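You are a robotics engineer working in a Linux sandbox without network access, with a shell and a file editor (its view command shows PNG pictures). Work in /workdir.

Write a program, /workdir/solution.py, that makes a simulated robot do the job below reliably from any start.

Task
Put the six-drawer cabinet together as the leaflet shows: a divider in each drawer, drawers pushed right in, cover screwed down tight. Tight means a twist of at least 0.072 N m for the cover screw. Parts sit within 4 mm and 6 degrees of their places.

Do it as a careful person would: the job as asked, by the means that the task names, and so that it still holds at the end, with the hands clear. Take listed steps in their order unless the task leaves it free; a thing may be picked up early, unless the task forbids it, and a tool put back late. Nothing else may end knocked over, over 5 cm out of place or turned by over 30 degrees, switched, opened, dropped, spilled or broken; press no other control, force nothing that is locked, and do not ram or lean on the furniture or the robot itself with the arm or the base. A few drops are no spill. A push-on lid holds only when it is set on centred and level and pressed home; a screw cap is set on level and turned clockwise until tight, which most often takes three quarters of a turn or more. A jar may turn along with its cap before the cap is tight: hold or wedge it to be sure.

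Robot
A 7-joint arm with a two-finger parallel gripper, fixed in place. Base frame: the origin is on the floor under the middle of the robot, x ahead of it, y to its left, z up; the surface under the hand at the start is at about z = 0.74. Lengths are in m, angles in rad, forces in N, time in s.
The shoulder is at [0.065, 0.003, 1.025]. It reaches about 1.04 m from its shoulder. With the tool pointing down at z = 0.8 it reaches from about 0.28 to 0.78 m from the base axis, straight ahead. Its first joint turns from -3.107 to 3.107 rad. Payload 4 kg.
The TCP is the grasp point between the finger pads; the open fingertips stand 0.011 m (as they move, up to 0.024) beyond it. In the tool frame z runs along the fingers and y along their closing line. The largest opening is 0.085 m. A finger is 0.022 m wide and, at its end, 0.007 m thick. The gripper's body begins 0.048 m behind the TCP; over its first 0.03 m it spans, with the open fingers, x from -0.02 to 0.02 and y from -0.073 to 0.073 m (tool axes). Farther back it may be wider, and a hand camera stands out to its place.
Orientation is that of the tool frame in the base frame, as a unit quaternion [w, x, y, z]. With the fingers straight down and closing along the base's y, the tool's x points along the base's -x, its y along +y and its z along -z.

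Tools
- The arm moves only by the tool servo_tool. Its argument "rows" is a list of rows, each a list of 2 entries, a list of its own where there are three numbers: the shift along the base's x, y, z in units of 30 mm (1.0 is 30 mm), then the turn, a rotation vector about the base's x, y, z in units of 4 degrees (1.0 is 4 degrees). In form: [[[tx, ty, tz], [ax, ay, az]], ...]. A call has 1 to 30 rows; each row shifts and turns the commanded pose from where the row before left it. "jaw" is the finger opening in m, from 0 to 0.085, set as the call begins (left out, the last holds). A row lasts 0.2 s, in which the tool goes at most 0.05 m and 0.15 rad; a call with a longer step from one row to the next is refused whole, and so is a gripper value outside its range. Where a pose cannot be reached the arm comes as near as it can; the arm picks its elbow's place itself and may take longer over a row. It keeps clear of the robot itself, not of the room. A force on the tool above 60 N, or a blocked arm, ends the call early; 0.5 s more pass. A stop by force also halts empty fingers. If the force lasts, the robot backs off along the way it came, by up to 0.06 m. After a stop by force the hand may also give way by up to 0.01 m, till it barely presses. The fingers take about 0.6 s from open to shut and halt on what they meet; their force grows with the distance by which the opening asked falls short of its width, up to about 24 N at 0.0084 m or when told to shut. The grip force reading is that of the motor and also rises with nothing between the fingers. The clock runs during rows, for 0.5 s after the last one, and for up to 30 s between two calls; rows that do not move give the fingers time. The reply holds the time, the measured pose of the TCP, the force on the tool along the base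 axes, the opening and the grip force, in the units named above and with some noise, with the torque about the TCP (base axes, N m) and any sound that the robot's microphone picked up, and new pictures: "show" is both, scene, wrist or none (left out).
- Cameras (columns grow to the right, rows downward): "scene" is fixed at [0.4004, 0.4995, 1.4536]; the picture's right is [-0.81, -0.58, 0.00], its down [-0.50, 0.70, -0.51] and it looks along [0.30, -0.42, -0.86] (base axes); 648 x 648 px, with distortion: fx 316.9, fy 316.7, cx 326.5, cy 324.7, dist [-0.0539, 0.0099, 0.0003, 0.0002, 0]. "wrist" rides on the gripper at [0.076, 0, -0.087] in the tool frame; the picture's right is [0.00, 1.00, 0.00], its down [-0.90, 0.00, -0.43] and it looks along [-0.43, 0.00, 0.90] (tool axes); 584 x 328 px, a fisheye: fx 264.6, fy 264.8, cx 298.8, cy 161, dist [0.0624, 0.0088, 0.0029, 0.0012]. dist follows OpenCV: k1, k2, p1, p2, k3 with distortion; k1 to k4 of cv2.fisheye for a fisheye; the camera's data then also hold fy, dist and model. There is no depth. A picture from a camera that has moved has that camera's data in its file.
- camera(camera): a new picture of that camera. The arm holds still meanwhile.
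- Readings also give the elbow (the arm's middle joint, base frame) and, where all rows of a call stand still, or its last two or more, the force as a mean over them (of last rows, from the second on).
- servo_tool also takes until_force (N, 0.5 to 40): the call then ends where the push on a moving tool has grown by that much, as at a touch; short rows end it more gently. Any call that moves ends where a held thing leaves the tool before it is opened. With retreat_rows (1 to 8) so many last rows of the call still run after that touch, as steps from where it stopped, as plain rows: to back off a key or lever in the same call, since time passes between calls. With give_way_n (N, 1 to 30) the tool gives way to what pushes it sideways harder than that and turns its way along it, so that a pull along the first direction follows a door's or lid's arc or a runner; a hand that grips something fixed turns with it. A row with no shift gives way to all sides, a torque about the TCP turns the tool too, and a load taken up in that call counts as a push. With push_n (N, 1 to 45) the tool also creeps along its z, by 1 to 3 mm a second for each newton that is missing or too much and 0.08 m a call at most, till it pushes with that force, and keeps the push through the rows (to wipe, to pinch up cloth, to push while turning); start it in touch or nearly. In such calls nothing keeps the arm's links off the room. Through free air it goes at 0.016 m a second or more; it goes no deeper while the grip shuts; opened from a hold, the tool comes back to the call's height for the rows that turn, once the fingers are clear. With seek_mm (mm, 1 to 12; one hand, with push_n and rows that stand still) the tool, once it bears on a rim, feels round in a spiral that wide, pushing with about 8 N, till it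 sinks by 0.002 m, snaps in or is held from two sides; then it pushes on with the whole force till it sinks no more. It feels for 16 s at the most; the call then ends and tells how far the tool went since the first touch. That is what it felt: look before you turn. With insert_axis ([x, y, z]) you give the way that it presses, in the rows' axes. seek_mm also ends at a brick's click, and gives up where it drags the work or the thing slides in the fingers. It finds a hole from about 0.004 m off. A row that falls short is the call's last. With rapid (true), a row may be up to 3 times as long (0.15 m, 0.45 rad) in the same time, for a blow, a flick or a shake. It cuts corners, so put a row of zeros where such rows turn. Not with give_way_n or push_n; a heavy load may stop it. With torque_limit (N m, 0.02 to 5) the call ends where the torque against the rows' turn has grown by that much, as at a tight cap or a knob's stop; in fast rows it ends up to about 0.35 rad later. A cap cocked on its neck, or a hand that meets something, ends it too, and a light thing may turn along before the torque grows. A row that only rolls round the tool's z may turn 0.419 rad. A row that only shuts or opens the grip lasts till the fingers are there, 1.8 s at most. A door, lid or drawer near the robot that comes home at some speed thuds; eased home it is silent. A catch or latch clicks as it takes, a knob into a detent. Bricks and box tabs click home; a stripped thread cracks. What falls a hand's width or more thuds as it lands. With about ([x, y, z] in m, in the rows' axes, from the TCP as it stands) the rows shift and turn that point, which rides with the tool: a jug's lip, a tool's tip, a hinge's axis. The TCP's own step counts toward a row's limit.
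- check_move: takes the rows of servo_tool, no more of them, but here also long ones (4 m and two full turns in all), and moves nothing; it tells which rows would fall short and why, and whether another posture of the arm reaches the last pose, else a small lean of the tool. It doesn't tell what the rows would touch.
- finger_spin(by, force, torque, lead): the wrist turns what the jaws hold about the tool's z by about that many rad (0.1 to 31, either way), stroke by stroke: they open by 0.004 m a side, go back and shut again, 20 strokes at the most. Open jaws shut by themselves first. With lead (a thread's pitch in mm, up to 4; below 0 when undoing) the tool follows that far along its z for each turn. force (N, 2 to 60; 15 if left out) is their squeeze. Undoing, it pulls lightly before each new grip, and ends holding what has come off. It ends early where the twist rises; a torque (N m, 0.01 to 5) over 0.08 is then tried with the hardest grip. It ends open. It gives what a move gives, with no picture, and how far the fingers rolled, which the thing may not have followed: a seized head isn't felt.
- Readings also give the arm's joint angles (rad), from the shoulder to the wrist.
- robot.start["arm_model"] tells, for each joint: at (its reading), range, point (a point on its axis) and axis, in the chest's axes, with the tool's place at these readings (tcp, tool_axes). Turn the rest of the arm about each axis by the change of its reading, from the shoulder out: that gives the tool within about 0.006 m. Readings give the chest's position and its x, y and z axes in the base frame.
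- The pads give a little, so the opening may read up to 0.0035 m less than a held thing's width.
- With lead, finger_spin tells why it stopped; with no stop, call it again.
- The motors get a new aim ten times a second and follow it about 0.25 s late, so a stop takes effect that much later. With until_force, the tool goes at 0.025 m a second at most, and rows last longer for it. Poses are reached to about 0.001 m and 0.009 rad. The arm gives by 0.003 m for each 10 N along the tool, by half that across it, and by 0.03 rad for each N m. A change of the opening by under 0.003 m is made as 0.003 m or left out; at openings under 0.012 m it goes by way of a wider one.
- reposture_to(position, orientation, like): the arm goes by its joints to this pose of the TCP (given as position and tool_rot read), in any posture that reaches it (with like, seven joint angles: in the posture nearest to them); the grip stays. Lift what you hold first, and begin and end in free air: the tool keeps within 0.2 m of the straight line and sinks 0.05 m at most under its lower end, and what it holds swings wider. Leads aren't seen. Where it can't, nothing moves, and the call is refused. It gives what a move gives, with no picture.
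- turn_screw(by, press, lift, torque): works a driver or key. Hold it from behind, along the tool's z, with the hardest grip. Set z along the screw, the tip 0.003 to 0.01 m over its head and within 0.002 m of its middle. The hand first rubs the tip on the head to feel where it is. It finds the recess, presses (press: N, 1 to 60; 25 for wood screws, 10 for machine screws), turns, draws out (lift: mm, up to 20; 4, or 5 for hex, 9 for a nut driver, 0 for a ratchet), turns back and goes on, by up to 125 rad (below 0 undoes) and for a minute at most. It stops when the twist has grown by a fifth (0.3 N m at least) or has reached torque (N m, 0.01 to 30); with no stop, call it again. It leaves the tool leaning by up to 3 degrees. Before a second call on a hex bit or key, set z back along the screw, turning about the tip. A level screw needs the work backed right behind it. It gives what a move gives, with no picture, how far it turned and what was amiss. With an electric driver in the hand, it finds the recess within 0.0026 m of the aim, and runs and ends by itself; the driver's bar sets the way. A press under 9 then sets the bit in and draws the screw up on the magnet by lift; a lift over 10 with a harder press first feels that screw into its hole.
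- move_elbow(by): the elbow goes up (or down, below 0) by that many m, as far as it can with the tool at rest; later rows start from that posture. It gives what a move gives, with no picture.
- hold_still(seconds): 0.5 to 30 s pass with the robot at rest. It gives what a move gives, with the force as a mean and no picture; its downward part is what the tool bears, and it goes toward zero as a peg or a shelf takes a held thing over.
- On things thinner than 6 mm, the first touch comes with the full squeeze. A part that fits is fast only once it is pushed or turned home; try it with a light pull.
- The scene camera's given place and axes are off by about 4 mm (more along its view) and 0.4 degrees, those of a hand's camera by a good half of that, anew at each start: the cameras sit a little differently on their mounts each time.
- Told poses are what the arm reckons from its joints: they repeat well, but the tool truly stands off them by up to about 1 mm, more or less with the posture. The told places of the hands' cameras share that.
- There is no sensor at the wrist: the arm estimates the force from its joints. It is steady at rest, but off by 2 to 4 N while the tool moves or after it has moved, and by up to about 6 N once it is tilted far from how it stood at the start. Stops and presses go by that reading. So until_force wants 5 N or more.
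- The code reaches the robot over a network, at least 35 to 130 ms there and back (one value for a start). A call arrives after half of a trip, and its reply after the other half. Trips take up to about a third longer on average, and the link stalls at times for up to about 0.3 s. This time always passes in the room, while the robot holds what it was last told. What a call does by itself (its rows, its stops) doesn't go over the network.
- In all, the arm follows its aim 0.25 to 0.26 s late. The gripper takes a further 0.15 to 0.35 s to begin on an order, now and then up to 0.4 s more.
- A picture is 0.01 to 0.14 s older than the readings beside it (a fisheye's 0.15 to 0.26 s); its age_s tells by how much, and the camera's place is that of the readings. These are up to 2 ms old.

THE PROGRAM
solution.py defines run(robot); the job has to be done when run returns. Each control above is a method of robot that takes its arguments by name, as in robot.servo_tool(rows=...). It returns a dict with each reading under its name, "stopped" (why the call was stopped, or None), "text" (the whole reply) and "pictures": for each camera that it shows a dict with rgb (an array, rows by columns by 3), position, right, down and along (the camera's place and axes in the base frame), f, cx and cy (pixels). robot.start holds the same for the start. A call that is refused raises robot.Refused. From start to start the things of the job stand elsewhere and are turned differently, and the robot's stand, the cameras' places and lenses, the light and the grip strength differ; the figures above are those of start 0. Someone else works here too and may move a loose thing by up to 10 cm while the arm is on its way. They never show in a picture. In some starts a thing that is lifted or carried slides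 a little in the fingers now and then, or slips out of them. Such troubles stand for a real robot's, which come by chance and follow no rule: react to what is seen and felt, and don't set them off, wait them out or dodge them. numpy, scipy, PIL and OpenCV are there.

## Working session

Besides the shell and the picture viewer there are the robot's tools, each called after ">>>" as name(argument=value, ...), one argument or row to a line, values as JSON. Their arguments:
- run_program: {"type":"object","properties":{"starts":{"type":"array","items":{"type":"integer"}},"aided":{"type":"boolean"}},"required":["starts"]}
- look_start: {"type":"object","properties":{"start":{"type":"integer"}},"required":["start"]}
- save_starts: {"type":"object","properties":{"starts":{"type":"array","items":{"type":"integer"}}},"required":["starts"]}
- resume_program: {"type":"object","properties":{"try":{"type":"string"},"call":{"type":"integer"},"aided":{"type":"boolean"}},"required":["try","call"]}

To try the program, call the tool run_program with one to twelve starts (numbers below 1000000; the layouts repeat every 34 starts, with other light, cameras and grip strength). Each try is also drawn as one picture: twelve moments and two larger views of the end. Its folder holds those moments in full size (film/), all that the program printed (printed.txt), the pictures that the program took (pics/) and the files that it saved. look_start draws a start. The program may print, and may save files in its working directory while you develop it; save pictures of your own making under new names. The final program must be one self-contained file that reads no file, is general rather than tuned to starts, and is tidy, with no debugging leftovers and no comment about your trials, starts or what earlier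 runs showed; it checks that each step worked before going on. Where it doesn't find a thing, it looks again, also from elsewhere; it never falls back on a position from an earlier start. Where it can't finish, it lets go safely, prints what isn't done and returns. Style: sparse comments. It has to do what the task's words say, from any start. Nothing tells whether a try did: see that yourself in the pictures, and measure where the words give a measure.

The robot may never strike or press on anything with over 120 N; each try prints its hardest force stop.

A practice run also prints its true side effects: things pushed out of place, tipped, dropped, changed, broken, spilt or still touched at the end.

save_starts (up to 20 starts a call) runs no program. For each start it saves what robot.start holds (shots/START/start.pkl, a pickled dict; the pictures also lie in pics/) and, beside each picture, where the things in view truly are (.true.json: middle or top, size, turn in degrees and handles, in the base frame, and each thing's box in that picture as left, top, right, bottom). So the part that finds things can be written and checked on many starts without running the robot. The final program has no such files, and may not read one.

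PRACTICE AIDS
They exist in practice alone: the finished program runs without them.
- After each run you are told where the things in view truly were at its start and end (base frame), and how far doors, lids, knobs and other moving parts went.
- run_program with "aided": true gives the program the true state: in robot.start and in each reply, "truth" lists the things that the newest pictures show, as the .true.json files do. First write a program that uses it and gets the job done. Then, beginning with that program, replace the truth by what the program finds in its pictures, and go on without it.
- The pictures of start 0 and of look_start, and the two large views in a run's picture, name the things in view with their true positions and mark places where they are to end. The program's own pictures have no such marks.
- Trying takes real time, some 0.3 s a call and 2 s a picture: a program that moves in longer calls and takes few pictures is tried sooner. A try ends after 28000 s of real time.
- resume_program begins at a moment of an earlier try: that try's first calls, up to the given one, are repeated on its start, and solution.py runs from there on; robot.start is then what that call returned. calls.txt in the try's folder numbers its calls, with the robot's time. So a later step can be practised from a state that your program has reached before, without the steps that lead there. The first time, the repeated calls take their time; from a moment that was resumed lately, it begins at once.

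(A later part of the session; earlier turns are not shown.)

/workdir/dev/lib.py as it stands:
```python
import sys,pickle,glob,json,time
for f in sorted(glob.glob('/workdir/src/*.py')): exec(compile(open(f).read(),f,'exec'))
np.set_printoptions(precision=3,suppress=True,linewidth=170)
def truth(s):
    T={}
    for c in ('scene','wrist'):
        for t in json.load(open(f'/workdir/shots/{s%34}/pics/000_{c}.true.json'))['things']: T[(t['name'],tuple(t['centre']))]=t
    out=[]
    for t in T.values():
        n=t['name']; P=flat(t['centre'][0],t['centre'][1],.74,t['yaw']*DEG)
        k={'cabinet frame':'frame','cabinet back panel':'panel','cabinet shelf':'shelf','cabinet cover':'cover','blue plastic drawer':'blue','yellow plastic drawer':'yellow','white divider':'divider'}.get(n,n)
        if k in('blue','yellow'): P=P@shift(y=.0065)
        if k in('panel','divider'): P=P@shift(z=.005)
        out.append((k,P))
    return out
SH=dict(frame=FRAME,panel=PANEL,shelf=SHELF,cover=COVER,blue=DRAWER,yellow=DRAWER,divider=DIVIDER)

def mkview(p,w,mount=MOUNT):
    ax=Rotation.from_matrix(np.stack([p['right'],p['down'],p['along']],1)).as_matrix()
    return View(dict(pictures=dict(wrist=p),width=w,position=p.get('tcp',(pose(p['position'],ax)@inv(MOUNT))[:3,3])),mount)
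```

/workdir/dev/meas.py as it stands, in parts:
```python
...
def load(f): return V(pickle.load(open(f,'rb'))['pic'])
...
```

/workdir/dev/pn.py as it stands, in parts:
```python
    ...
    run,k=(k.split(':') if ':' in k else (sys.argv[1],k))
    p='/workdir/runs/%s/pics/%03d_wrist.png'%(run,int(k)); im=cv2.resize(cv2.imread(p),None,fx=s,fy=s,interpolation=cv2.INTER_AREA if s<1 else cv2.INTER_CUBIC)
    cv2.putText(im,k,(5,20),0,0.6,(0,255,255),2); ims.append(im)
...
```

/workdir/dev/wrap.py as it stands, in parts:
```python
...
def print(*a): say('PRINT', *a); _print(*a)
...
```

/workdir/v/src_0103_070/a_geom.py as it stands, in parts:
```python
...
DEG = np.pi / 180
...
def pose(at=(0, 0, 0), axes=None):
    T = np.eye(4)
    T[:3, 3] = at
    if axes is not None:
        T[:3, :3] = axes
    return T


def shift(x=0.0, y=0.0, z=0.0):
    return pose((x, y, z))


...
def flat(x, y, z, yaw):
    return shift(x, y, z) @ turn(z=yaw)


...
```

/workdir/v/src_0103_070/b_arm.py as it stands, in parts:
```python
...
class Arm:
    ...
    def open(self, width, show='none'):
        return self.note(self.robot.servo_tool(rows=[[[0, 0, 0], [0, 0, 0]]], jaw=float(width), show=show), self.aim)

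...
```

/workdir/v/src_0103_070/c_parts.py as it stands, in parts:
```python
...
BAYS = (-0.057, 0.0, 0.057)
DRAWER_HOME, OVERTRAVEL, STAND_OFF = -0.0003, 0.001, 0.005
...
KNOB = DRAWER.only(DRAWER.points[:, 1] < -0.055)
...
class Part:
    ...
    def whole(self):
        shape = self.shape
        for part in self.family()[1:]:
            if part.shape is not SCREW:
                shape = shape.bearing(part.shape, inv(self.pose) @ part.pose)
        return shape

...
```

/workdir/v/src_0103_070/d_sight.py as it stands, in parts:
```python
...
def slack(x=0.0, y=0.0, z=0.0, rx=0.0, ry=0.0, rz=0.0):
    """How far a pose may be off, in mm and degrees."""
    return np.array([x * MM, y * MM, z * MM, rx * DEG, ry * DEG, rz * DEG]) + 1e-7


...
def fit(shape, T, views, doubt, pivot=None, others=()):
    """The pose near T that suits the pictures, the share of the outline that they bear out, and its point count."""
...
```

>>> run_program(
  starts=[78,79,80,81,82,83,84,85,86,87],
)

```text
start 78: the program ran to its end; ended at 8953 s after 2773 calls; force stops 0; side effects: none; picture: runs/070_start78/film.png
truly, at the start (base frame, m): cabinet frame middle [0.455, 0.032, 0.786], turned 9.0 degrees; cabinet back panel middle [0.62, -0.253, 0.78], turned -79.0 degrees; cabinet shelf middle [0.683, -0.02, 0.758], turned 178.0 degrees; blue plastic drawer middle [0.488, 0.258, 0.756], turned -87.0 degrees; white divider middle [0.413, 0.153, 0.758], turned -83.0 degrees; blue plastic drawer middle [0.473, 0.468, 0.756], turned -10.0 degrees; white divider middle [0.447, 0.157, 0.758], turned -83.0 degrees; blue plastic drawer middle [0.685, 0.371, 0.756], turned -79.0 degrees; white divider middle [0.481, 0.161, 0.758], turned -83.0 degrees;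 yellow plastic drawer middle [0.526, 0.34, 0.756], turned -90.0 degrees; white divider middle [0.515, 0.166, 0.758], turned -83.0 degrees; yellow plastic drawer middle [0.618, 0.268, 0.756], turned -90.0 degrees; white divider middle [0.548, 0.17, 0.758], turned -83.0 degrees; yellow plastic drawer middle [0.642, 0.491, 0.756], turned 95.0 degrees; white divider middle [0.582, 0.174, 0.758], turned -83.0 degrees; cabinet cover middle [0.429, -0.167, 0.762], turned -88.0 degrees
truly, at the end (base frame, m): cabinet frame middle [0.455, 0.032, 0.786], turned 10.0 degrees; cabinet back panel middle [0.447, 0.083, 0.791], turned 10.0 degrees; cabinet shelf middle [0.683, -0.02, 0.758], turned 178.0 degrees; blue plastic drawer middle [0.456, 0.025, 0.772], turned 10.0 degrees; white divider middle [0.413, 0.153, 0.758], turned -83.0 degrees; blue plastic drawer middle [0.4, 0.016, 0.772], turned 10.0 degrees; white divider middle [0.734, 0.334, 0.741], turned 52.0 degrees; blue plastic drawer middle [0.513, 0.032, 0.772], turned 10.0 degrees; white divider middle [0.481, 0.162, 0.758], turned -83.0 degrees; yellow plastic drawer middle [0.526, 0.34, 0.756], turned -90.0 degrees; white divider middle [0.515, 0.166, 0.758], turned -83.0 degrees; yellow plastic drawer middle [0.618, 0.268, 0.756], turned -90.0 degrees; white divider middle [0.548, 0.17, 0.758], turned -83.0 degrees; yellow plastic drawer middle [0.64, 0.495, 0.756], turned 90.0 degrees; white divider middle [0.582, 0.174, 0.758], turned -83.0 degrees; cabinet cover middle [0.429, -0.167, 0.762], turned -88.0 degrees
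Not done: fitting a divider into the blue drawer and the steps after it; the divider cannot be set upright.

start 79: the program ran to its end; ended at 1721 s after 555 calls; force stops 0; side effects: none; picture: runs/070_start79/film.png
truly, at the start (base frame, m): cabinet frame middle [0.621, -0.031, 0.786], turned -10.0 degrees; cabinet back panel middle [0.547, -0.213, 0.78], turned -86.0 degrees; cabinet shelf middle [0.672, -0.234, 0.758], turned -72.0 degrees; blue plastic drawer middle [0.452, 0.275, 0.756], turned -88.0 degrees; white divider middle [0.385, 0.151, 0.758], turned -82.0 degrees; blue plastic drawer middle [0.435, 0.466, 0.756], turned -87.0 degrees; white divider middle [0.419, 0.156, 0.758], turned -82.0 degrees; blue plastic drawer middle [0.614, 0.355, 0.756], turned -86.0 degrees; white divider middle [0.453, 0.16, 0.758], turned -82.0 degrees; yellow plastic drawer middle [0.425, 0.385, 0.756], turned -99.0 degrees; white divider middle [0.487, 0.164, 0.758], turned -82.0 degrees; yellow plastic drawer middle [0.712, 0.259, 0.756], turned -103.0 degrees; white divider middle [0.52, 0.169, 0.758], turned -82.0 degrees; yellow plastic drawer middle [0.673, 0.5, 0.756], turned -170.0 degrees; white divider middle [0.554, 0.173, 0.758], turned -82.0 degrees; cabinet cover middle [0.419, -0.193, 0.762], turned 101.0 degrees
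truly, at the end (base frame, m): cabinet frame middle [0.622, -0.031, 0.786], turned -10.0 degrees; cabinet back panel middle [0.631, 0.02, 0.791], turned -10.0 degrees; cabinet cover middle [0.622, -0.031, 0.848], turned 170.0 degrees; cover screw middle [0.529, -0.016, 0.827], turned -37.0 degrees; cover screw middle [0.714, -0.047, 0.827], turned 149.0 degrees; slotted panel block middle [0.547, -0.213, 0.75], turned -87.0 degrees; slotted divider block middle [0.489, 0.165, 0.747], turned -83.0 degrees; leaflet middle [0.891, -0.071, 0.873], turned -82.0 degrees
The cabinet is assembled.

start 80: the program ran to its end; ended at 1705 s after 540 calls; force stops 0; side effects: none; picture: runs/070_start80/film.png
truly, at the start (base frame, m): cabinet frame middle [0.515, 0.011, 0.786], turned 126.0 degrees; cabinet back panel middle [0.554, -0.224, 0.78], turned -92.0 degrees; cabinet shelf middle [0.686, -0.222, 0.758], turned -5.0 degrees; blue plastic drawer middle [0.442, 0.275, 0.756], turned -91.0 degrees; white divider middle [0.393, 0.191, 0.758], turned -93.0 degrees; blue plastic drawer middle [0.458, 0.46, 0.756], turned -110.0 degrees; white divider middle [0.427, 0.189, 0.758], turned -93.0 degrees; blue plastic drawer middle [0.635, 0.354, 0.756], turned -90.0 degrees; white divider middle [0.461, 0.188, 0.758], turned -93.0 degrees; yellow plastic drawer middle [0.464, 0.366, 0.756], turned -84.0 degrees; white divider middle [0.495, 0.186, 0.758], turned -93.0 degrees; yellow plastic drawer middle [0.623, 0.281, 0.756], turned -91.0 degrees; white divider middle [0.529, 0.185, 0.758], turned -93.0 degrees; yellow plastic drawer middle [0.691, 0.45, 0.756], turned -74.0 degrees; white divider middle [0.563, 0.183, 0.758], turned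 -93.0 degrees; cabinet cover middle [0.442, -0.239, 0.762], turned -88.0 degrees
truly, at the end (base frame, m): cabinet frame middle [0.515, 0.01, 0.786], turned 126.0 degrees; cabinet shelf middle [0.517, 0.012, 0.808], turned 126.0 degrees; blue plastic drawer middle [0.487, 0.061, 0.772], turned 126.0 degrees; blue plastic drawer middle [0.52, 0.015, 0.772], turned 126.0 degrees; blue plastic drawer middle [0.553, -0.031, 0.772], turned 126.0 degrees; yellow plastic drawer middle [0.52, 0.015, 0.81], turned 126.0 degrees; yellow plastic drawer middle [0.553, -0.031, 0.81], turned 126.0 degrees; yellow plastic drawer middle [0.487, 0.061, 0.81], turned 126.0 degrees; cabinet cover middle [0.515, 0.011, 0.848], turned -54.0 degrees; cover screw middle [0.46, 0.087, 0.827], turned 1.0 degrees; cover screw middle [0.57, -0.066, 0.827], turned -153.0 degrees; slotted divider block middle [0.497, 0.186, 0.747], turned -93.0 degrees; slotted panel block middle [0.554, -0.224, 0.75], turned -92.0 degrees; leaflet middle [0.874, 0.064, 0.873], turned -90.0 degrees
The cabinet is assembled.

start 81: the program ran to its end; ended at 1721 s after 517 calls; force stops 1, the hardest at 60 N; side effects: none; picture: runs/070_start81/film.png
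truly, at the start (base frame, m): cabinet frame middle [0.453, 0.07, 0.786], turned -168.0 degrees; cabinet back panel middle [0.49, -0.155, 0.78], turned -95.0 degrees; cabinet shelf middle [0.617, -0.124, 0.758], turned 108.0 degrees; blue plastic drawer middle [0.435, 0.313, 0.756], turned -80.0 degrees; white divider middle [0.395, 0.217, 0.758], turned -96.0 degrees; blue plastic drawer middle [0.467, 0.575, 0.756], turned -63.0 degrees; white divider middle [0.429, 0.214, 0.758], turned -96.0 degrees; blue plastic drawer middle [0.598, 0.395, 0.756], turned -89.0 degrees; white divider middle [0.462, 0.21, 0.758], turned -96.0 degrees; yellow plastic drawer middle [0.431, 0.459, 0.756], turned -83.0 degrees; white divider middle [0.496, 0.207, 0.758], turned -96.0 degrees; yellow plastic drawer middle [0.587, 0.313, 0.756], turned -86.0 degrees; white divider middle [0.53, 0.203, 0.758], turned -96.0 degrees; yellow plastic drawer middle [0.644, 0.505, 0.756], turned -125.0 degrees; white divider middle [0.564, 0.2, 0.758], turned -96.0 degrees; cabinet cover middle [0.382, -0.195, 0.762], turned -87.0 degrees
truly, at the end (base frame, m): cabinet frame middle [0.453, 0.07, 0.786], turned -169.0 degrees; cabinet shelf middle [0.453, 0.073, 0.808], turned 11.0 degrees; blue plastic drawer middle [0.452, 0.077, 0.772], turned -169.0 degrees; blue plastic drawer middle [0.396, 0.065, 0.772], turned -169.0 degrees; blue plastic drawer middle [0.508, 0.088, 0.772], turned -168.0 degrees; yellow plastic drawer middle [0.508, 0.088, 0.81], turned -169.0 degrees; yellow plastic drawer middle [0.453, 0.077, 0.81], turned -169.0 degrees; yellow plastic drawer middle [0.396, 0.066, 0.81], turned -169.0 degrees; cabinet cover middle [0.453, 0.071, 0.848], turned 11.0 degrees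; cover screw middle [0.361, 0.052, 0.827], turned -79.0 degrees; cover screw middle [0.545, 0.089, 0.827], turned -122.0 degrees; slotted divider block middle [0.5, 0.206, 0.747], turned -96.0 degrees; slotted panel block middle [0.492, -0.155, 0.75], turned -95.0 degrees; leaflet middle [0.838, -0.019, 0.873], turned -97.0 degrees
The cabinet is assembled.

start 82: the program ran to its end; ended at 2059 s after 640 calls; force stops 1, the hardest at 60 N; side effects: none; picture: runs/070_start82/film.png
truly, at the start (base frame, m): cabinet frame middle [0.554, -0.102, 0.786], turned -29.0 degrees; cabinet back panel middle [0.603, -0.355, 0.78], turned -104.0 degrees; cabinet shelf middle [0.756, -0.329, 0.758], turned -169.0 degrees; blue plastic drawer middle [0.503, 0.174, 0.756], turned -90.0 degrees; white divider middle [0.487, 0.093, 0.758], turned -99.0 degrees; blue plastic drawer middle [0.499, 0.361, 0.756], turned -157.0 degrees; white divider middle [0.521, 0.088, 0.758], turned -99.0 degrees; blue plastic drawer middle [0.703, 0.253, 0.756], turned 70.0 degrees; white divider middle [0.554, 0.082, 0.758], turned -99.0 degrees; yellow plastic drawer middle [0.521, 0.254, 0.756], turned -90.0 degrees; white divider middle [0.588, 0.077, 0.758], turned -99.0 degrees; yellow plastic drawer middle [0.668, 0.168, 0.756], turned -90.0 degrees; white divider middle [0.621, 0.071, 0.758], turned -99.0 degrees; yellow plastic drawer middle [0.705, 0.391, 0.756], turned 124.0 degrees; white divider middle [0.655, 0.066, 0.758], turned -99.0 degrees; cabinet cover middle [0.48, -0.33, 0.762], turned -95.0 degrees
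truly, at the end (base frame, m): cabinet frame middle [0.554, -0.102, 0.786], turned -29.0 degrees; cabinet back panel middle [0.579, -0.057, 0.791], turned -29.0 degrees; cabinet cover middle [0.554, -0.102, 0.848], turned -29.0 degrees; cover screw middle [0.471, -0.057, 0.827], turned 170.0 degrees; cover screw middle [0.636, -0.147, 0.827], turned -105.0 degrees; slotted divider block middle [0.59, 0.076, 0.747], turned -99.0 degrees; slotted panel block middle [0.603, -0.355, 0.75], turned -104.0 degrees
The cabinet is assembled.

start 83: the program ran to its end; ended at 1815 s after 567 calls; force stops 0; side effects: none; picture: runs/070_start83/film.png
truly, at the start (base frame, m): cabinet frame middle [0.543, 0.024, 0.786], turned 4.0 degrees; cabinet back panel middle [0.545, -0.249, 0.78], turned -95.0 degrees; cabinet shelf middle [0.67, -0.173, 0.758], turned 115.0 degrees; blue plastic drawer middle [0.471, 0.281, 0.756], turned -91.0 degrees; white divider middle [0.46, 0.161, 0.758], turned -83.0 degrees; blue plastic drawer middle [0.51, 0.494, 0.756], turned -171.0 degrees; white divider middle [0.493, 0.165, 0.758], turned -83.0 degrees; blue plastic drawer middle [0.687, 0.356, 0.756], turned -85.0 degrees; white divider middle [0.527, 0.169, 0.758], turned -83.0 degrees; yellow plastic drawer middle [0.419, 0.361, 0.756], turned -103.0 degrees; white divider middle [0.561, 0.174, 0.758], turned -83.0 degrees; yellow plastic drawer middle [0.601, 0.267, 0.756], turned -89.0 degrees; white divider middle [0.594, 0.178, 0.758], turned -83.0 degrees; yellow plastic drawer middle [0.697, 0.459, 0.756], turned -104.0 degrees; white divider middle [0.628, 0.182, 0.758], turned -83.0 degrees; cabinet cover middle [0.425, -0.192, 0.762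], turned 83.0 degrees
truly, at the end (base frame, m): cabinet frame middle [0.544, 0.024, 0.786], turned 4.0 degrees; cabinet back panel middle [0.54, 0.075, 0.791], turned 4.0 degrees; cabinet cover middle [0.544, 0.024, 0.848], turned -176.0 degrees; cover screw middle [0.45, 0.018, 0.827], turned -66.0 degrees; cover screw middle [0.638, 0.029, 0.827], turned -108.0 degrees; slotted divider block middle [0.564, 0.174, 0.747], turned -83.0 degrees; slotted panel block middle [0.544, -0.248, 0.75], turned -96.0 degrees; leaflet middle [0.895, -0.101, 0.873], turned -88.0 degrees
The cabinet is assembled.

start 84: the program ran to its end; ended at 2103 s after 635 calls; force stops 0; side effects: none; picture: runs/070_start84/film.png
truly, at the start (base frame, m): cabinet frame middle [0.559, 0.103, 0.786], turned 56.0 degrees; cabinet back panel middle [0.635, -0.127, 0.78], turned -95.0 degrees; cabinet shelf middle [0.788, -0.185, 0.758], turned 0.0 degrees; blue plastic drawer middle [0.459, 0.368, 0.756], turned -90.0 degrees; white divider middle [0.457, 0.278, 0.758], turned -86.0 degrees; blue plastic drawer middle [0.447, 0.542, 0.756], turned -105.0 degrees; white divider middle [0.491, 0.281, 0.758], turned -86.0 degrees; blue plastic drawer middle [0.654, 0.48, 0.756], turned -99.0 degrees; white divider middle [0.525, 0.283, 0.758], turned -86.0 degrees; yellow plastic drawer middle [0.515, 0.446, 0.756], turned -88.0 degrees; white divider middle [0.559, 0.286, 0.758], turned -86.0 degrees; yellow plastic drawer middle [0.682, 0.391, 0.756], turned -95.0 degrees; white divider middle [0.593, 0.289, 0.758], turned -86.0 degrees; yellow plastic drawer middle [0.642, 0.602, 0.756], turned -163.0 degrees; white divider middle [0.627, 0.291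, 0.758], turned -86.0 degrees; cabinet cover middle [0.448, -0.145, 0.762], turned -87.0 degrees
truly, at the end (base frame, m): cabinet frame middle [0.56, 0.103, 0.786], turned 56.0 degrees; cabinet back panel middle [0.517, 0.132, 0.791], turned 56.0 degrees; cabinet cover middle [0.56, 0.104, 0.848], turned 56.0 degrees; cover screw middle [0.507, 0.025, 0.827], turned 134.0 degrees; cover screw middle [0.612, 0.181, 0.827], turned -139.0 degrees; slotted divider block middle [0.563, 0.286, 0.747], turned -86.0 degrees; slotted panel block middle [0.634, -0.127, 0.75], turned -94.0 degrees; leaflet middle [0.884, 0.127, 0.873], turned -85.0 degrees
The cabinet is assembled.

start 85: the program ran to its end; ended at 1783 s after 578 calls; force stops 0; side effects: none; picture: runs/070_start85/film.png
truly, at the start (base frame, m): cabinet frame middle [0.693, 0.012, 0.786], turned -131.0 degrees; cabinet back panel middle [0.606, -0.223, 0.78], turned -69.0 degrees; cabinet shelf middle [0.786, -0.258, 0.758], turned -76.0 degrees; blue plastic drawer middle [0.498, 0.268, 0.756], turned -94.0 degrees; white divider middle [0.47, 0.183, 0.758], turned -89.0 degrees; blue plastic drawer middle [0.527, 0.466, 0.756], turned 143.0 degrees; white divider middle [0.504, 0.184, 0.758], turned -89.0 degrees; blue plastic drawer middle [0.655, 0.339, 0.756], turned -86.0 degrees; white divider middle [0.538, 0.184, 0.758], turned -89.0 degrees; yellow plastic drawer middle [0.499, 0.349, 0.756], turned -86.0 degrees; white divider middle [0.572, 0.185, 0.758], turned -89.0 degrees; yellow plastic drawer middle [0.648, 0.264, 0.756], turned -94.0 degrees; white divider middle [0.606, 0.186, 0.758], turned -89.0 degrees; yellow plastic drawer middle [0.728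, 0.462, 0.756], turned 68.0 degrees; white divider middle [0.64, 0.186, 0.758], turned -89.0 degrees; cabinet cover middle [0.476, -0.063, 0.762], turned 85.0 degrees
truly, at the end (base frame, m): cabinet frame middle [0.68, 0.002, 0.786], turned -131.0 degrees; cabinet back panel middle [0.72, -0.031, 0.791], turned 49.0 degrees; cabinet cover middle [0.68, 0.002, 0.848], turned -131.0 degrees; cover screw middle [0.619, -0.069, 0.827], turned -46.0 degrees; cover screw middle [0.742, 0.073, 0.827], turned -63.0 degrees; slotted divider block middle [0.576, 0.185, 0.747], turned -89.0 degrees; slotted panel block middle [0.606, -0.223, 0.75], turned -69.0 degrees; leaflet middle [0.962, 0.086, 0.873], turned -92.0 degrees
The cabinet is assembled.

start 86: the program ran to its end; ended at 2145 s after 652 calls; force stops 0; side effects: none; picture: runs/070_start86/film.png
truly, at the start (base frame, m): cabinet frame middle [0.552, -0.068, 0.786], turned 150.0 degrees; cabinet back panel middle [0.597, -0.335, 0.78], turned -90.0 degrees; cabinet shelf middle [0.705, -0.292, 0.758], turned -106.0 degrees; blue plastic drawer middle [0.481, 0.17, 0.756], turned -93.0 degrees; white divider middle [0.48, 0.078, 0.758], turned -90.0 degrees; blue plastic drawer middle [0.49, 0.372, 0.756], turned -70.0 degrees; white divider middle [0.514, 0.078, 0.758], turned -90.0 degrees; blue plastic drawer middle [0.665, 0.238, 0.756], turned -86.0 degrees; white divider middle [0.548, 0.078, 0.758], turned -90.0 degrees; yellow plastic drawer middle [0.478, 0.247, 0.756], turned -88.0 degrees; white divider middle [0.582, 0.078, 0.758], turned -90.0 degrees; yellow plastic drawer middle [0.672, 0.161, 0.756], turned -89.0 degrees; white divider middle [0.616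, 0.078, 0.758], turned -90.0 degrees; yellow plastic drawer middle [0.642, 0.337, 0.756], turned -67.0 degrees; white divider middle [0.65, 0.078, 0.758], turned -90.0 degrees; cabinet cover middle [0.485, -0.321, 0.762], turned -99.0 degrees
truly, at the end (base frame, m): cabinet frame middle [0.552, -0.069, 0.786], turned 150.0 degrees; cabinet back panel middle [0.526, -0.114, 0.791], turned -30.0 degrees; cabinet cover middle [0.553, -0.069, 0.848], turned -30.0 degrees; cover screw middle [0.471, -0.022, 0.827], turned 49.0 degrees; cover screw middle [0.634, -0.116, 0.827], turned -122.0 degrees; slotted divider block middle [0.586, 0.079, 0.747], turned -90.0 degrees; slotted panel block middle [0.597, -0.335, 0.75], turned -90.0 degrees; leaflet middle [0.91, -0.109, 0.873], turned -88.0 degrees
The cabinet is assembled.

start 87: the program ran to its end; ended at 2031 s after 646 calls; force stops 0; side effects: none; picture: runs/070_start87/film.png
truly, at the start (base frame, m): cabinet frame middle [0.573, 0.078, 0.786], turned 175.0 degrees; cabinet back panel middle [0.587, -0.168, 0.78], turned -92.0 degrees; cabinet shelf middle [0.711, -0.118, 0.758], turned -71.0 degrees; blue plastic drawer middle [0.472, 0.298, 0.756], turned -91.0 degrees; white divider middle [0.438, 0.199, 0.758], turned -85.0 degrees; blue plastic drawer middle [0.546, 0.522, 0.756], turned 123.0 degrees; white divider middle [0.472, 0.202, 0.758], turned -85.0 degrees; blue plastic drawer middle [0.751, 0.409, 0.756], turned -97.0 degrees; white divider middle [0.506, 0.206, 0.758], turned -85.0 degrees; yellow plastic drawer middle [0.515, 0.396, 0.756], turned -109.0 degrees; white divider middle [0.54, 0.209, 0.758], turned -85.0 degrees; yellow plastic drawer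 middle [0.705, 0.33, 0.756], turned -89.0 degrees; white divider middle [0.574, 0.212, 0.758], turned -85.0 degrees; yellow plastic drawer middle [0.711, 0.53, 0.756], turned 16.0 degrees; white divider middle [0.608, 0.215, 0.758], turned -85.0 degrees; cabinet cover middle [0.472, -0.208, 0.762], turned -90.0 degrees
truly, at the end (base frame, m): cabinet frame middle [0.573, 0.078, 0.786], turned 175.0 degrees; cabinet shelf middle [0.573, 0.08, 0.808], turned -6.0 degrees; blue plastic drawer middle [0.63, 0.079, 0.772], turned 175.0 degrees; blue plastic drawer middle [0.573, 0.085, 0.772], turned 175.0 degrees; blue plastic drawer middle [0.517, 0.09, 0.772], turned 174.0 degrees; yellow plastic drawer middle [0.629, 0.079, 0.81], turned 174.0 degrees; yellow plastic drawer middle [0.574, 0.084, 0.81], turned 175.0 degrees; yellow plastic drawer middle [0.516, 0.09, 0.81], turned 175.0 degrees; cabinet cover middle [0.572, 0.078, 0.848], turned -5.0 degrees; cover screw middle [0.666, 0.069, 0.827], turned 55.0 degrees; cover screw middle [0.479, 0.087, 0.827], turned -15.0 degrees; slotted divider block middle [0.542, 0.209, 0.747], turned -85.0 degrees; slotted panel block middle [0.587, -0.168, 0.75], turned -92.0 degrees; leaflet middle [0.927, 0.088, 0.873], turned -82.0 degrees
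The cabinet is assembled.
```

```bash
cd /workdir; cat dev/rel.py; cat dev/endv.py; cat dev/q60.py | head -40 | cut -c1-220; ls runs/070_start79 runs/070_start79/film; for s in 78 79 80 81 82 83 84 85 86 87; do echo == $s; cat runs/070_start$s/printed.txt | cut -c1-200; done
```

```text
# rel.py : paste 'truly, at the end' text on stdin -> places in the frame
import sys,re,numpy as np
for line in sys.stdin:
    T=[(n.strip(),np.array(eval(p)),float(a)) for n,p,a in re.findall(r'([a-z ]+) middle (\[.*?\]), turned (\S+)',line)]
    if not T: continue
    F=[t for t in T if 'frame' in t[0]][0]; a=np.radians(np.mean([F[2]+(t[2]-F[2]+90)%180-90 for t in T if 'drawer' in t[0] or 'cabinet' in t[0]])); R=np.array([[np.cos(a),np.sin(a)],[-np.sin(a),np.cos(a)]])
    print(line[:3],' '.join('%s(%.0f,%.1f)'%(n[0],*(R@(p-F[1])[:2]*1e3+[0,6.8])) for n,p,_ in T if 'drawer' in n))
import sys,glob,cv2,numpy as np,re
rows=[]
for run in sys.argv[1:]:
  for d in sorted(glob.glob('runs/'+run)):
    calls=[l.split() for l in open(d+'/calls.txt')]
    spins=[(int(c[0]),float(c[1])) for c in calls if c[3]=='finger_spin']
    print(d,'spins',[(a,round(b-float(calls[a-2][1]))) for a,b in spins],'repost',sum(c[3]=='reposture_to' for c in calls))
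    pics=sorted(glob.glob(d+'/pics/*_wrist.png'),key=lambda p:int(re.findall(r'(\d+)_wrist',p)[0]))
    f=cv2.imread(sorted(glob.glob(d+'/film/*.png'))[-1])
    row=[cv2.resize(f[200:500,150:600],(492,328))]+[cv2.imread(p)[:,100:500] for p in pics[-2:]]
    rows.append(np.hstack(row))
cv2.imwrite('v/a.png',np.vstack(rows))
# q60.py run x y yaw pics... : drawer depths in single pictures of a closed cabinet
exec(open('/workdir/dev/lib.py').read())
import sys
run=sys.argv[1]; x,y,yaw=map(float,sys.argv[2:5])
def pic(n):
    f='/workdir/runs/%s/pics/%03d_wrist.'%(run,n); p=json.load(open(f+'json')); p['rgb']=cv2.imread(f+'png')[:,:,::-1].copy()
    return mkview(p,0.05,MOUNT)
def cab(T,cover=True):
    F=Part('frame',T); P=[F]
    S=Part('shelf',T@shift(0,-0.0025,0.0498),F); P.append(S)
    if cover: P.append(Part('cover',T@shift(z=0.086),F))
    D=[Part(c+' drawer',T@shift(b,DRAWER_HOME,z)) for c,z in (('blue',0.0156),('yellow',0.0533)) for b in BAYS]
    return F,P,D
for n in sys.argv[5:]:
    cover=n[0]!='o'; n=int(n.strip('o'))
    v=pic(n); F,P,D=cab(flat(x,y,0.74,yaw*DEG),cover)
    T=F.pose
    for d in (slack(8,8,3,rz=4),slack(2,2,2,0.5,0.5,1)): T,s,c=fit(F.whole(),T,[v],d,others=D)
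    F,P,D=cab(T,cover); out=[]
    for d in D:
        R,sh,ct=fit(DRAWER,d.pose@shift(y=-0.004),[v],slack(1.2,7,0.3,rz=1),others=P+[o for o in D if o is not d])
        out.append('%5.1f(%.2f,%3d)'%((inv(T)@R)[1,3]*1e3,sh,ct))
    print(n,np.round(T[:3,3],4),'%.1f'%(yaw_of(T)/DEG),'%.2f %d'%(s,c),' '.join(out))
runs/070_start79:
calls.txt
film
film.png
pics
printed.txt
solution.py

runs/070_start79/film:
00_0s.png
01_55s.png
02_121s.png
03_176s.png
04_250s.png
05_350s.png
06_543s.png
07_743s.png
08_984s.png
09_1197s.png
10_1489s.png
11_1721s.png
== 78
Not done: fitting a divider into the blue drawer and the steps after it; the divider cannot be set upright.
== 79
The cabinet is assembled.
== 80
The cabinet is assembled.
== 81
The cabinet is assembled.
== 82
The cabinet is assembled.
== 83
The cabinet is assembled.
== 84
The cabinet is assembled.
== 85
The cabinet is assembled.
== 86
The cabinet is assembled.
== 87
The cabinet is assembled.
```

View /workdir/runs/070_start78/film.png

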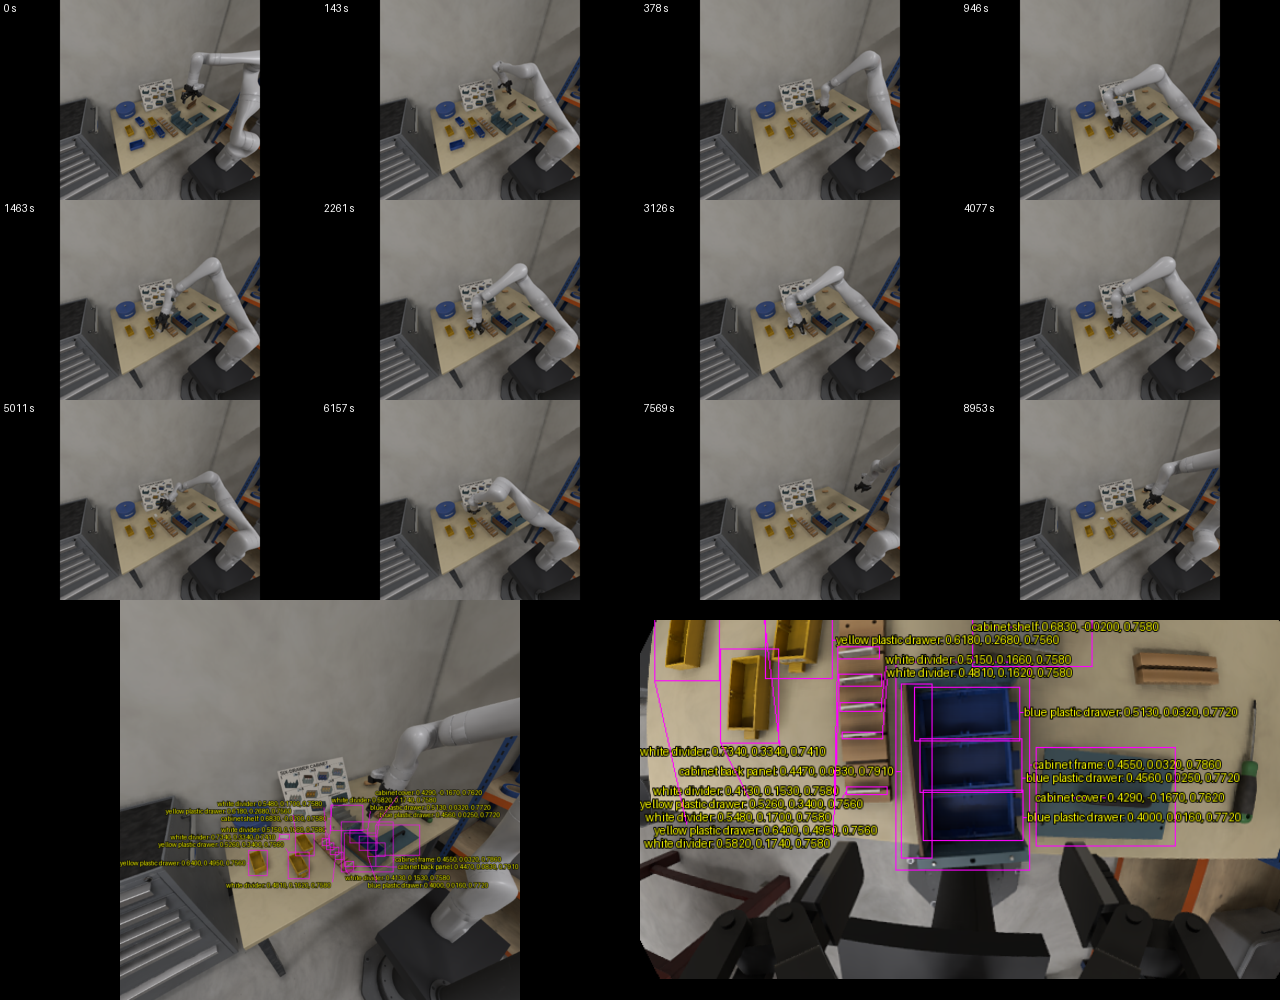

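```bash
cd /workdir && cat > dev/t91.py <<'E'
# knob depths from the last front views of final-build runs, frame pose seeded from the true end pose
exec(open('/workdir/dev/lib.py').read())
import re
END={79:(.622,-.031,-10),80:(.515,.010,126),81:(.453,.070,-169),82:(.554,-.102,-29),83:(.544,.024,4),84:(.560,.103,56),85:(.680,.002,-131),86:(.552,-.069,150),87:(.573,.078,175)}
rows=[]
for s,(x,y,yaw) in END.items():
    d='/workdir/runs/070_start%d/pics/'%s
    ns=sorted(int(re.findall(r'(\d+)_wrist',p)[0]) for p in glob.glob(d+'*_wrist.png'))[-3:]
    views=[]
    for n in ns:
        f=d+'%03d_wrist.'%n; p=json.load(open(f+'json')); p['rgb']=cv2.imread(f+'png')[:,:,::-1].copy(); views.append(mkview(p,0.085))
    T0=flat(x,y,0.74,yaw*DEG)
    F=Part('frame',T0); S=Part('shelf',shift(0,-0.0025,0.0498),F); C=Part('cover',shift(z=0.086),F)
    S.pose=T0@shift(0,-0.0025,0.0498); C.pose=T0@shift(z=0.086)
    D=[Part(c+' drawer',T0@shift(b,DRAWER_HOME,z)) for c,z in (('yellow',0.0533),('blue',0.0156)) for b in BAYS]
    for v in views:
        T=T0
        for dd in (slack(6,6,3,rz=3),slack(2,2,1.5,0.3,0.3,1)): T,sh,c=fit(F.whole(),T,[v],dd,others=D)
        v.camera,v.tool=(T0@inv(T)@A for A in (v.camera,v.tool))
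    out=[]
    for q in D:
        fits=[fit(KNOB,q.pose@shift(y=-o),views,slack(1.5,2.5,0.2),others=[F,S,C]+[k for k in D if k is not q]) for o in np.arange(0,0.04,0.003)]
        R,sh,ct=max(fits,key=lambda r:r[1]*r[2]/(r[2]+10))
        out.append('%5.1f(%.2f/%d)'%((DRAWER_HOME-(inv(T0)@R)[1,3])*1e3,sh,ct))
    print(s,ns,'out mm:',' '.join(out),flush=True)
    im=cv2.imread(d+'%03d_wrist.png'%ns[1]); cv2.putText(im,str(s),(5,22),0,0.7,(0,255,255),2); rows.append(im)
cv2.imwrite('/workdir/v/fronts.png',np.vstack([np.hstack(rows[i:i+3]) for i in (0,3,6)]))
E
timeout 500 python dev/t91.py; python dev/endv.py '070_start79' '070_start8*' | cut -c1-260
```

```text
79 [611, 612, 613] out mm:  -0.2(0.72/79)  -0.2(0.71/75)   0.1(0.75/79)  -0.1(0.75/78)  -0.2(0.78/74)  -0.2(0.84/78)
80 [595, 596, 597] out mm:  -0.9(0.67/79)  -0.9(0.71/75)  -0.8(0.70/79)  -0.4(0.80/78)  -0.4(0.82/74)   0.1(0.68/78)
81 [571, 572, 573] out mm:  -0.4(0.71/79)  -0.6(0.74/75)  -0.4(0.67/79)  -0.5(0.74/78)  -0.9(0.71/74)  -0.7(0.67/78)
82 [699, 700, 701] out mm:  -0.4(0.67/79)  -0.4(0.77/75)  -0.6(0.71/79)  -0.4(0.65/78)  -0.2(0.69/74)  -0.2(0.79/78)
83 [623, 624, 625] out mm:  -0.4(0.72/79)  -0.2(0.72/75)  -0.1(0.64/79)  -0.6(0.64/78)  -0.3(0.77/74)  -0.0(0.79/78)
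84 [692, 693, 694] out mm:   0.1(0.75/79)   0.2(0.81/75)  -0.4(0.74/79)  -0.4(0.72/78)  -0.0(0.67/74)   0.1(0.81/78)
85 [631, 632, 633] out mm:  -0.4(0.68/79)  -0.2(0.62/75)  -0.8(0.67/80)  -0.9(0.72/78)  -0.7(0.74/74)  -0.6(0.66/78)
86 [710, 711, 712] out mm:  -0.8(0.77/79)  -0.6(0.76/75)  -0.8(0.76/79)   0.7(0.75/78)  -0.0(0.81/74)  -0.5(0.66/78)
87 [704, 705, 706] out mm:  -0.6(0.71/79)  -0.7(0.68/75)  -0.5(0.68/79)  -0.6(0.79/78)  -0.3(0.80/74)  -1.0(0.77/78)
runs/070_start79 spins [(376, 62), (386, 65), (395, 68), (408, 39), (416, 39), (510, 61), (520, 66), (538, 35), (550, 38)] repost 0
runs/070_start80 spins [(356, 61), (367, 67), (378, 68), (391, 42), (402, 37), (478, 61), (493, 65), (508, 68), (517, 37), (535, 38)] repost 1
runs/070_start81 spins [(330, 71), (348, 68), (358, 71), (369, 39), (377, 38), (456, 62), (474, 66), (484, 73), (494, 40), (511, 40)] repost 1
runs/070_start82 spins [(384, 61), (400, 65), (414, 70), (430, 40), (448, 41), (579, 61), (591, 67), (608, 70), (626, 38), (635, 40)] repost 1
runs/070_start83 spins [(374, 62), (391, 67), (401, 72), (413, 42), (424, 43), (531, 61), (544, 66), (554, 78), (562, 40)] repost 2
runs/070_start84 spins [(417, 62), (425, 65), (437, 68), (445, 36), (454, 40), (580, 61), (591, 61), (601, 70), (613, 38), (630, 38)] repost 2
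runs/070_start85 spins [(379, 60), (390, 66), (402, 69), (414, 42), (425, 13), (515, 60), (533, 65), (546, 70), (561, 41), (571, 39)] repost 1
runs/070_start86 spins [(383, 71), (397, 66), (411, 73), (423, 43), (436, 41), (590, 60), (601, 66), (619, 72), (637, 52), (646, 38)] repost 2
runs/070_start87 spins [(483, 70), (500, 67), (518, 62), (536, 42), (606, 61), (615, 67), (628, 61), (640, 40)] repost 2
```

```bash
cd /workdir && cat dev/pv.py | cut -c1-220; cat dev/low.py | cut -c1-220; awk '$2>340 && $2<900' runs/070_start78/calls.txt | awk 'NR==1||NR%25==0' | tr '\n' ';'; ls runs/070_start78/pics | grep -c png; python - <<'E'
import json,glob,re
for f in sorted(glob.glob('/workdir/runs/070_start78/pics/*_wrist.json'),key=lambda p:int(re.findall(r'(\d+)_wrist',p)[0]))[45:150]:
    j=json.load(open(f)); print(re.findall(r'(\d+)_wrist',f)[0],[round(v,3) for v in j['position']],end=' | ')
E
```

```text
# pv.py run a b [cols] [scale] : wrist pictures by number -> v/a.png
import cv2,glob,numpy as np,re,json,sys
n=lambda p:int(re.findall(r'(\d+)_wrist',p)[0])
P=[p for p in sorted(glob.glob('runs/%s/pics/*_wrist.png'%sys.argv[1]),key=n) if int(sys.argv[2])<=n(p)<=int(sys.argv[3])][:24]
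c=int(sys.argv[4]) if len(sys.argv)>4 else 3; s=float(sys.argv[5]) if len(sys.argv)>5 else 1
ims=[]
for p in P:
    im=cv2.resize(cv2.imread(p),None,fx=s,fy=s,interpolation=cv2.INTER_AREA if s<1 else cv2.INTER_CUBIC); j=json.load(open(p[:-3]+'json'))
    cv2.putText(im,'%d z%.3f'%(n(p),j['position'][2]),(5,20),0,0.6,(0,255,255),2); ims.append(im)
while len(ims)%c: ims.append(0*ims[0])
cv2.imwrite('v/a.png',np.vstack([np.hstack(ims[i:i+c]) for i in range(0,len(ims),c)]))
# low.py run first : pictures taken with the camera low (<1.0), with tool tip place
import glob,json,re,sys,numpy as np
n=lambda p:int(re.findall(r'(\d+)_wrist',p)[0])
P=sorted(glob.glob('/workdir/runs/%s/pics/*_wrist.json'%sys.argv[1]),key=n)
out=[];last=0;k=0
for p in P:
    if not int(sys.argv[2])<=n(p)<=int(sys.argv[3]): continue
    j=json.load(open(p)); A=np.stack([j['right'],j['down'],j['along']],1); M=np.array([[0,-0.9026,-0.43048],[1,0,0],[0,-0.43048,0.9026]]); R=A@M.T
    t=np.array(j['position'])-R@[0.0756,0,-0.0868]
    if t[2]<float(sys.argv[4]): out.append('%s%d(%.0f,%.0f,%.0f)'%('+%d '%k if k else '',n(p),t[0]*1e3,t[1]*1e3,t[2]*1e3-740)); k=0
    else: k+=1
print(' '.join(out))
118 341.8 s servo_tool;142 405.2 s servo_tool;167 505.3 s servo_tool;192 593.4 s servo_tool;217 677.3 s servo_tool;242 754.2 s servo_tool;267 832.6 s servo_tool;1413
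104 [0.54, -0.01, 0.924] | 111 [0.539, -0.009, 0.914] | 113 [0.539, -0.009, 0.886] | 116 [0.538, -0.004, 0.937] | 117 [0.66, 0.289, 0.923] | 121 [0.658, 0.288, 0.868] | 123 [0.596, 0.001, 0.973] | 124 [0.596, 0.0, 0.955] | 130 [0.643, -0.138, 0.923] | 132 [0.546, -0.237, 1.139] | 134 [0.641, -0.01, 1.139] | 135 [0.59, 0.235, 1.139] | 136 [0.469, 0.438, 1.139] | 137 [0.254, 0.503, 1.139] | 138 [0.165, 0.364, 1.14] | 139 [0.406, 0.333, 1.139] | 140 [0.374, 0.174, 1.141] | 141 [0.534, 0.075, 1.139] | 143 [0.426, -0.105, 1.139] | 144 [0.408, -0.204, 0.91] | 145 [0.555, -0.128, 0.996] | 146 [0.653, -0.041, 0.969] | 148 [0.597, 0.076, 0.91] | 149 [0.643, -0.139, 0.923] | 153 [0.643, -0.139, 0.868] | 155 [0.596, 0.001, 0.972] | 156 [0.597, 0.0, 0.924] | 160 [0.596, 0.0, 0.913] | 163 [0.596, 0.001, 0.886] | 166 [0.59, 0.003, 0.939] | 167 [0.468, 0.235, 0.924] | 170 [0.439, 0.232, 0.869] | 175 [0.449, -0.376, 1.139] | 176 [0.609, -0.189, 1.14] | 177 [0.637, 0.061, 1.14] | 178 [0.585, 0.29, 1.139] | 179 [0.4, 0.418, 1.14] | 180 [0.273, 0.314, 1.14] | 181 [0.492, 0.21, 1.14] | 182 [0.413, 0.068, 1.14] | 183 [0.535, -0.075, 1.139] | 184 [0.376, -0.213, 1.14] | 186 [0.44, 0.136, 0.931] | 188 [0.485, 0.278, 0.867] | 189 [0.402, 0.229, 0.912] | 190 [0.308, 0.205, 0.867] | 194 [0.512, 0.163, 0.918] | 196 [0.511, 0.163, 0.869] | 199 [0.512, 0.163, 0.863] | 201 [0.526, 0.206, 0.899] | 205 [0.528, 0.204, 0.901] | 206 [0.451, 0.138, 0.848] | 208 [0.49, 0.254, 0.912] | 209 [0.612, 0.242, 0.848] | 211 [0.407, 0.384, 0.848] | 212 [0.543, 0.316, 0.905] | 215 [0.544, 0.316, 0.856] | 218 [0.543, 0.316, 0.851] | 220 [0.55, 0.297, 0.905] | 224 [0.551, 0.296, 0.909] | 226 [0.451, 0.137, 0.847] | 227 [0.491, 0.253, 0.911] | 229 [0.612, 0.24, 0.847] | 231 [0.406, 0.383, 0.847] | 232 [0.553, 0.297, 0.905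] | 235 [0.553, 0.297, 0.855] | 238 [0.553, 0.297, 0.851] | 240 [0.552, 0.297, 0.901] | 244 [0.549, 0.295, 0.909] | 246 [0.452, 0.137, 0.848] | 247 [0.491, 0.252, 0.912] | 248 [0.612, 0.24, 0.848] | 251 [0.407, 0.382, 0.847] | 252 [0.454, 0.339, 0.902] | 254 [0.455, 0.339, 0.854] | 259 [0.455, 0.339, 0.85] | 262 [0.452, 0.34, 0.899] | 266 [0.453, 0.341, 0.904] | 268 [0.452, 0.138, 0.848] | 269 [0.491, 0.253, 0.911] | 270 [0.612, 0.241, 0.848] | 273 [0.407, 0.383, 0.848] | 275 [0.507, 0.201, 0.903] | 277 [0.507, 0.201, 0.854] | 284 [0.507, 0.2, 0.849] | 286 [0.509, 0.199, 0.899] | 291 [0.505, 0.207, 0.914] | 292 [0.452, 0.137, 0.848] | 293 [0.491, 0.253, 0.912] | 294 [0.612, 0.241, 0.848] | 296 [0.407, 0.383, 0.848] | 302 [0.502, -0.309, 1.139] | 303 [0.632, -0.102, 1.139] | 304 [0.621, 0.149, 1.14] | 305 [0.533, 0.37, 1.139] | 306 [0.33, 0.467, 1.14] | 307 [0.221, 0.343, 1.14] | 308 [0.454, 0.274, 1.139] | 309 [0.399, 0.122, 1.139] | 310 [0.541, -0.002, 1.139] | 311 [0.405, -0.161, 1.14] | 312 [0.45, 0.133, 0.855] | 313 [0.491, 0.248, 0.918] | 314 [0.612, 0.235, 0.854] | 317 [0.408, 0.379, 0.855] | 
```

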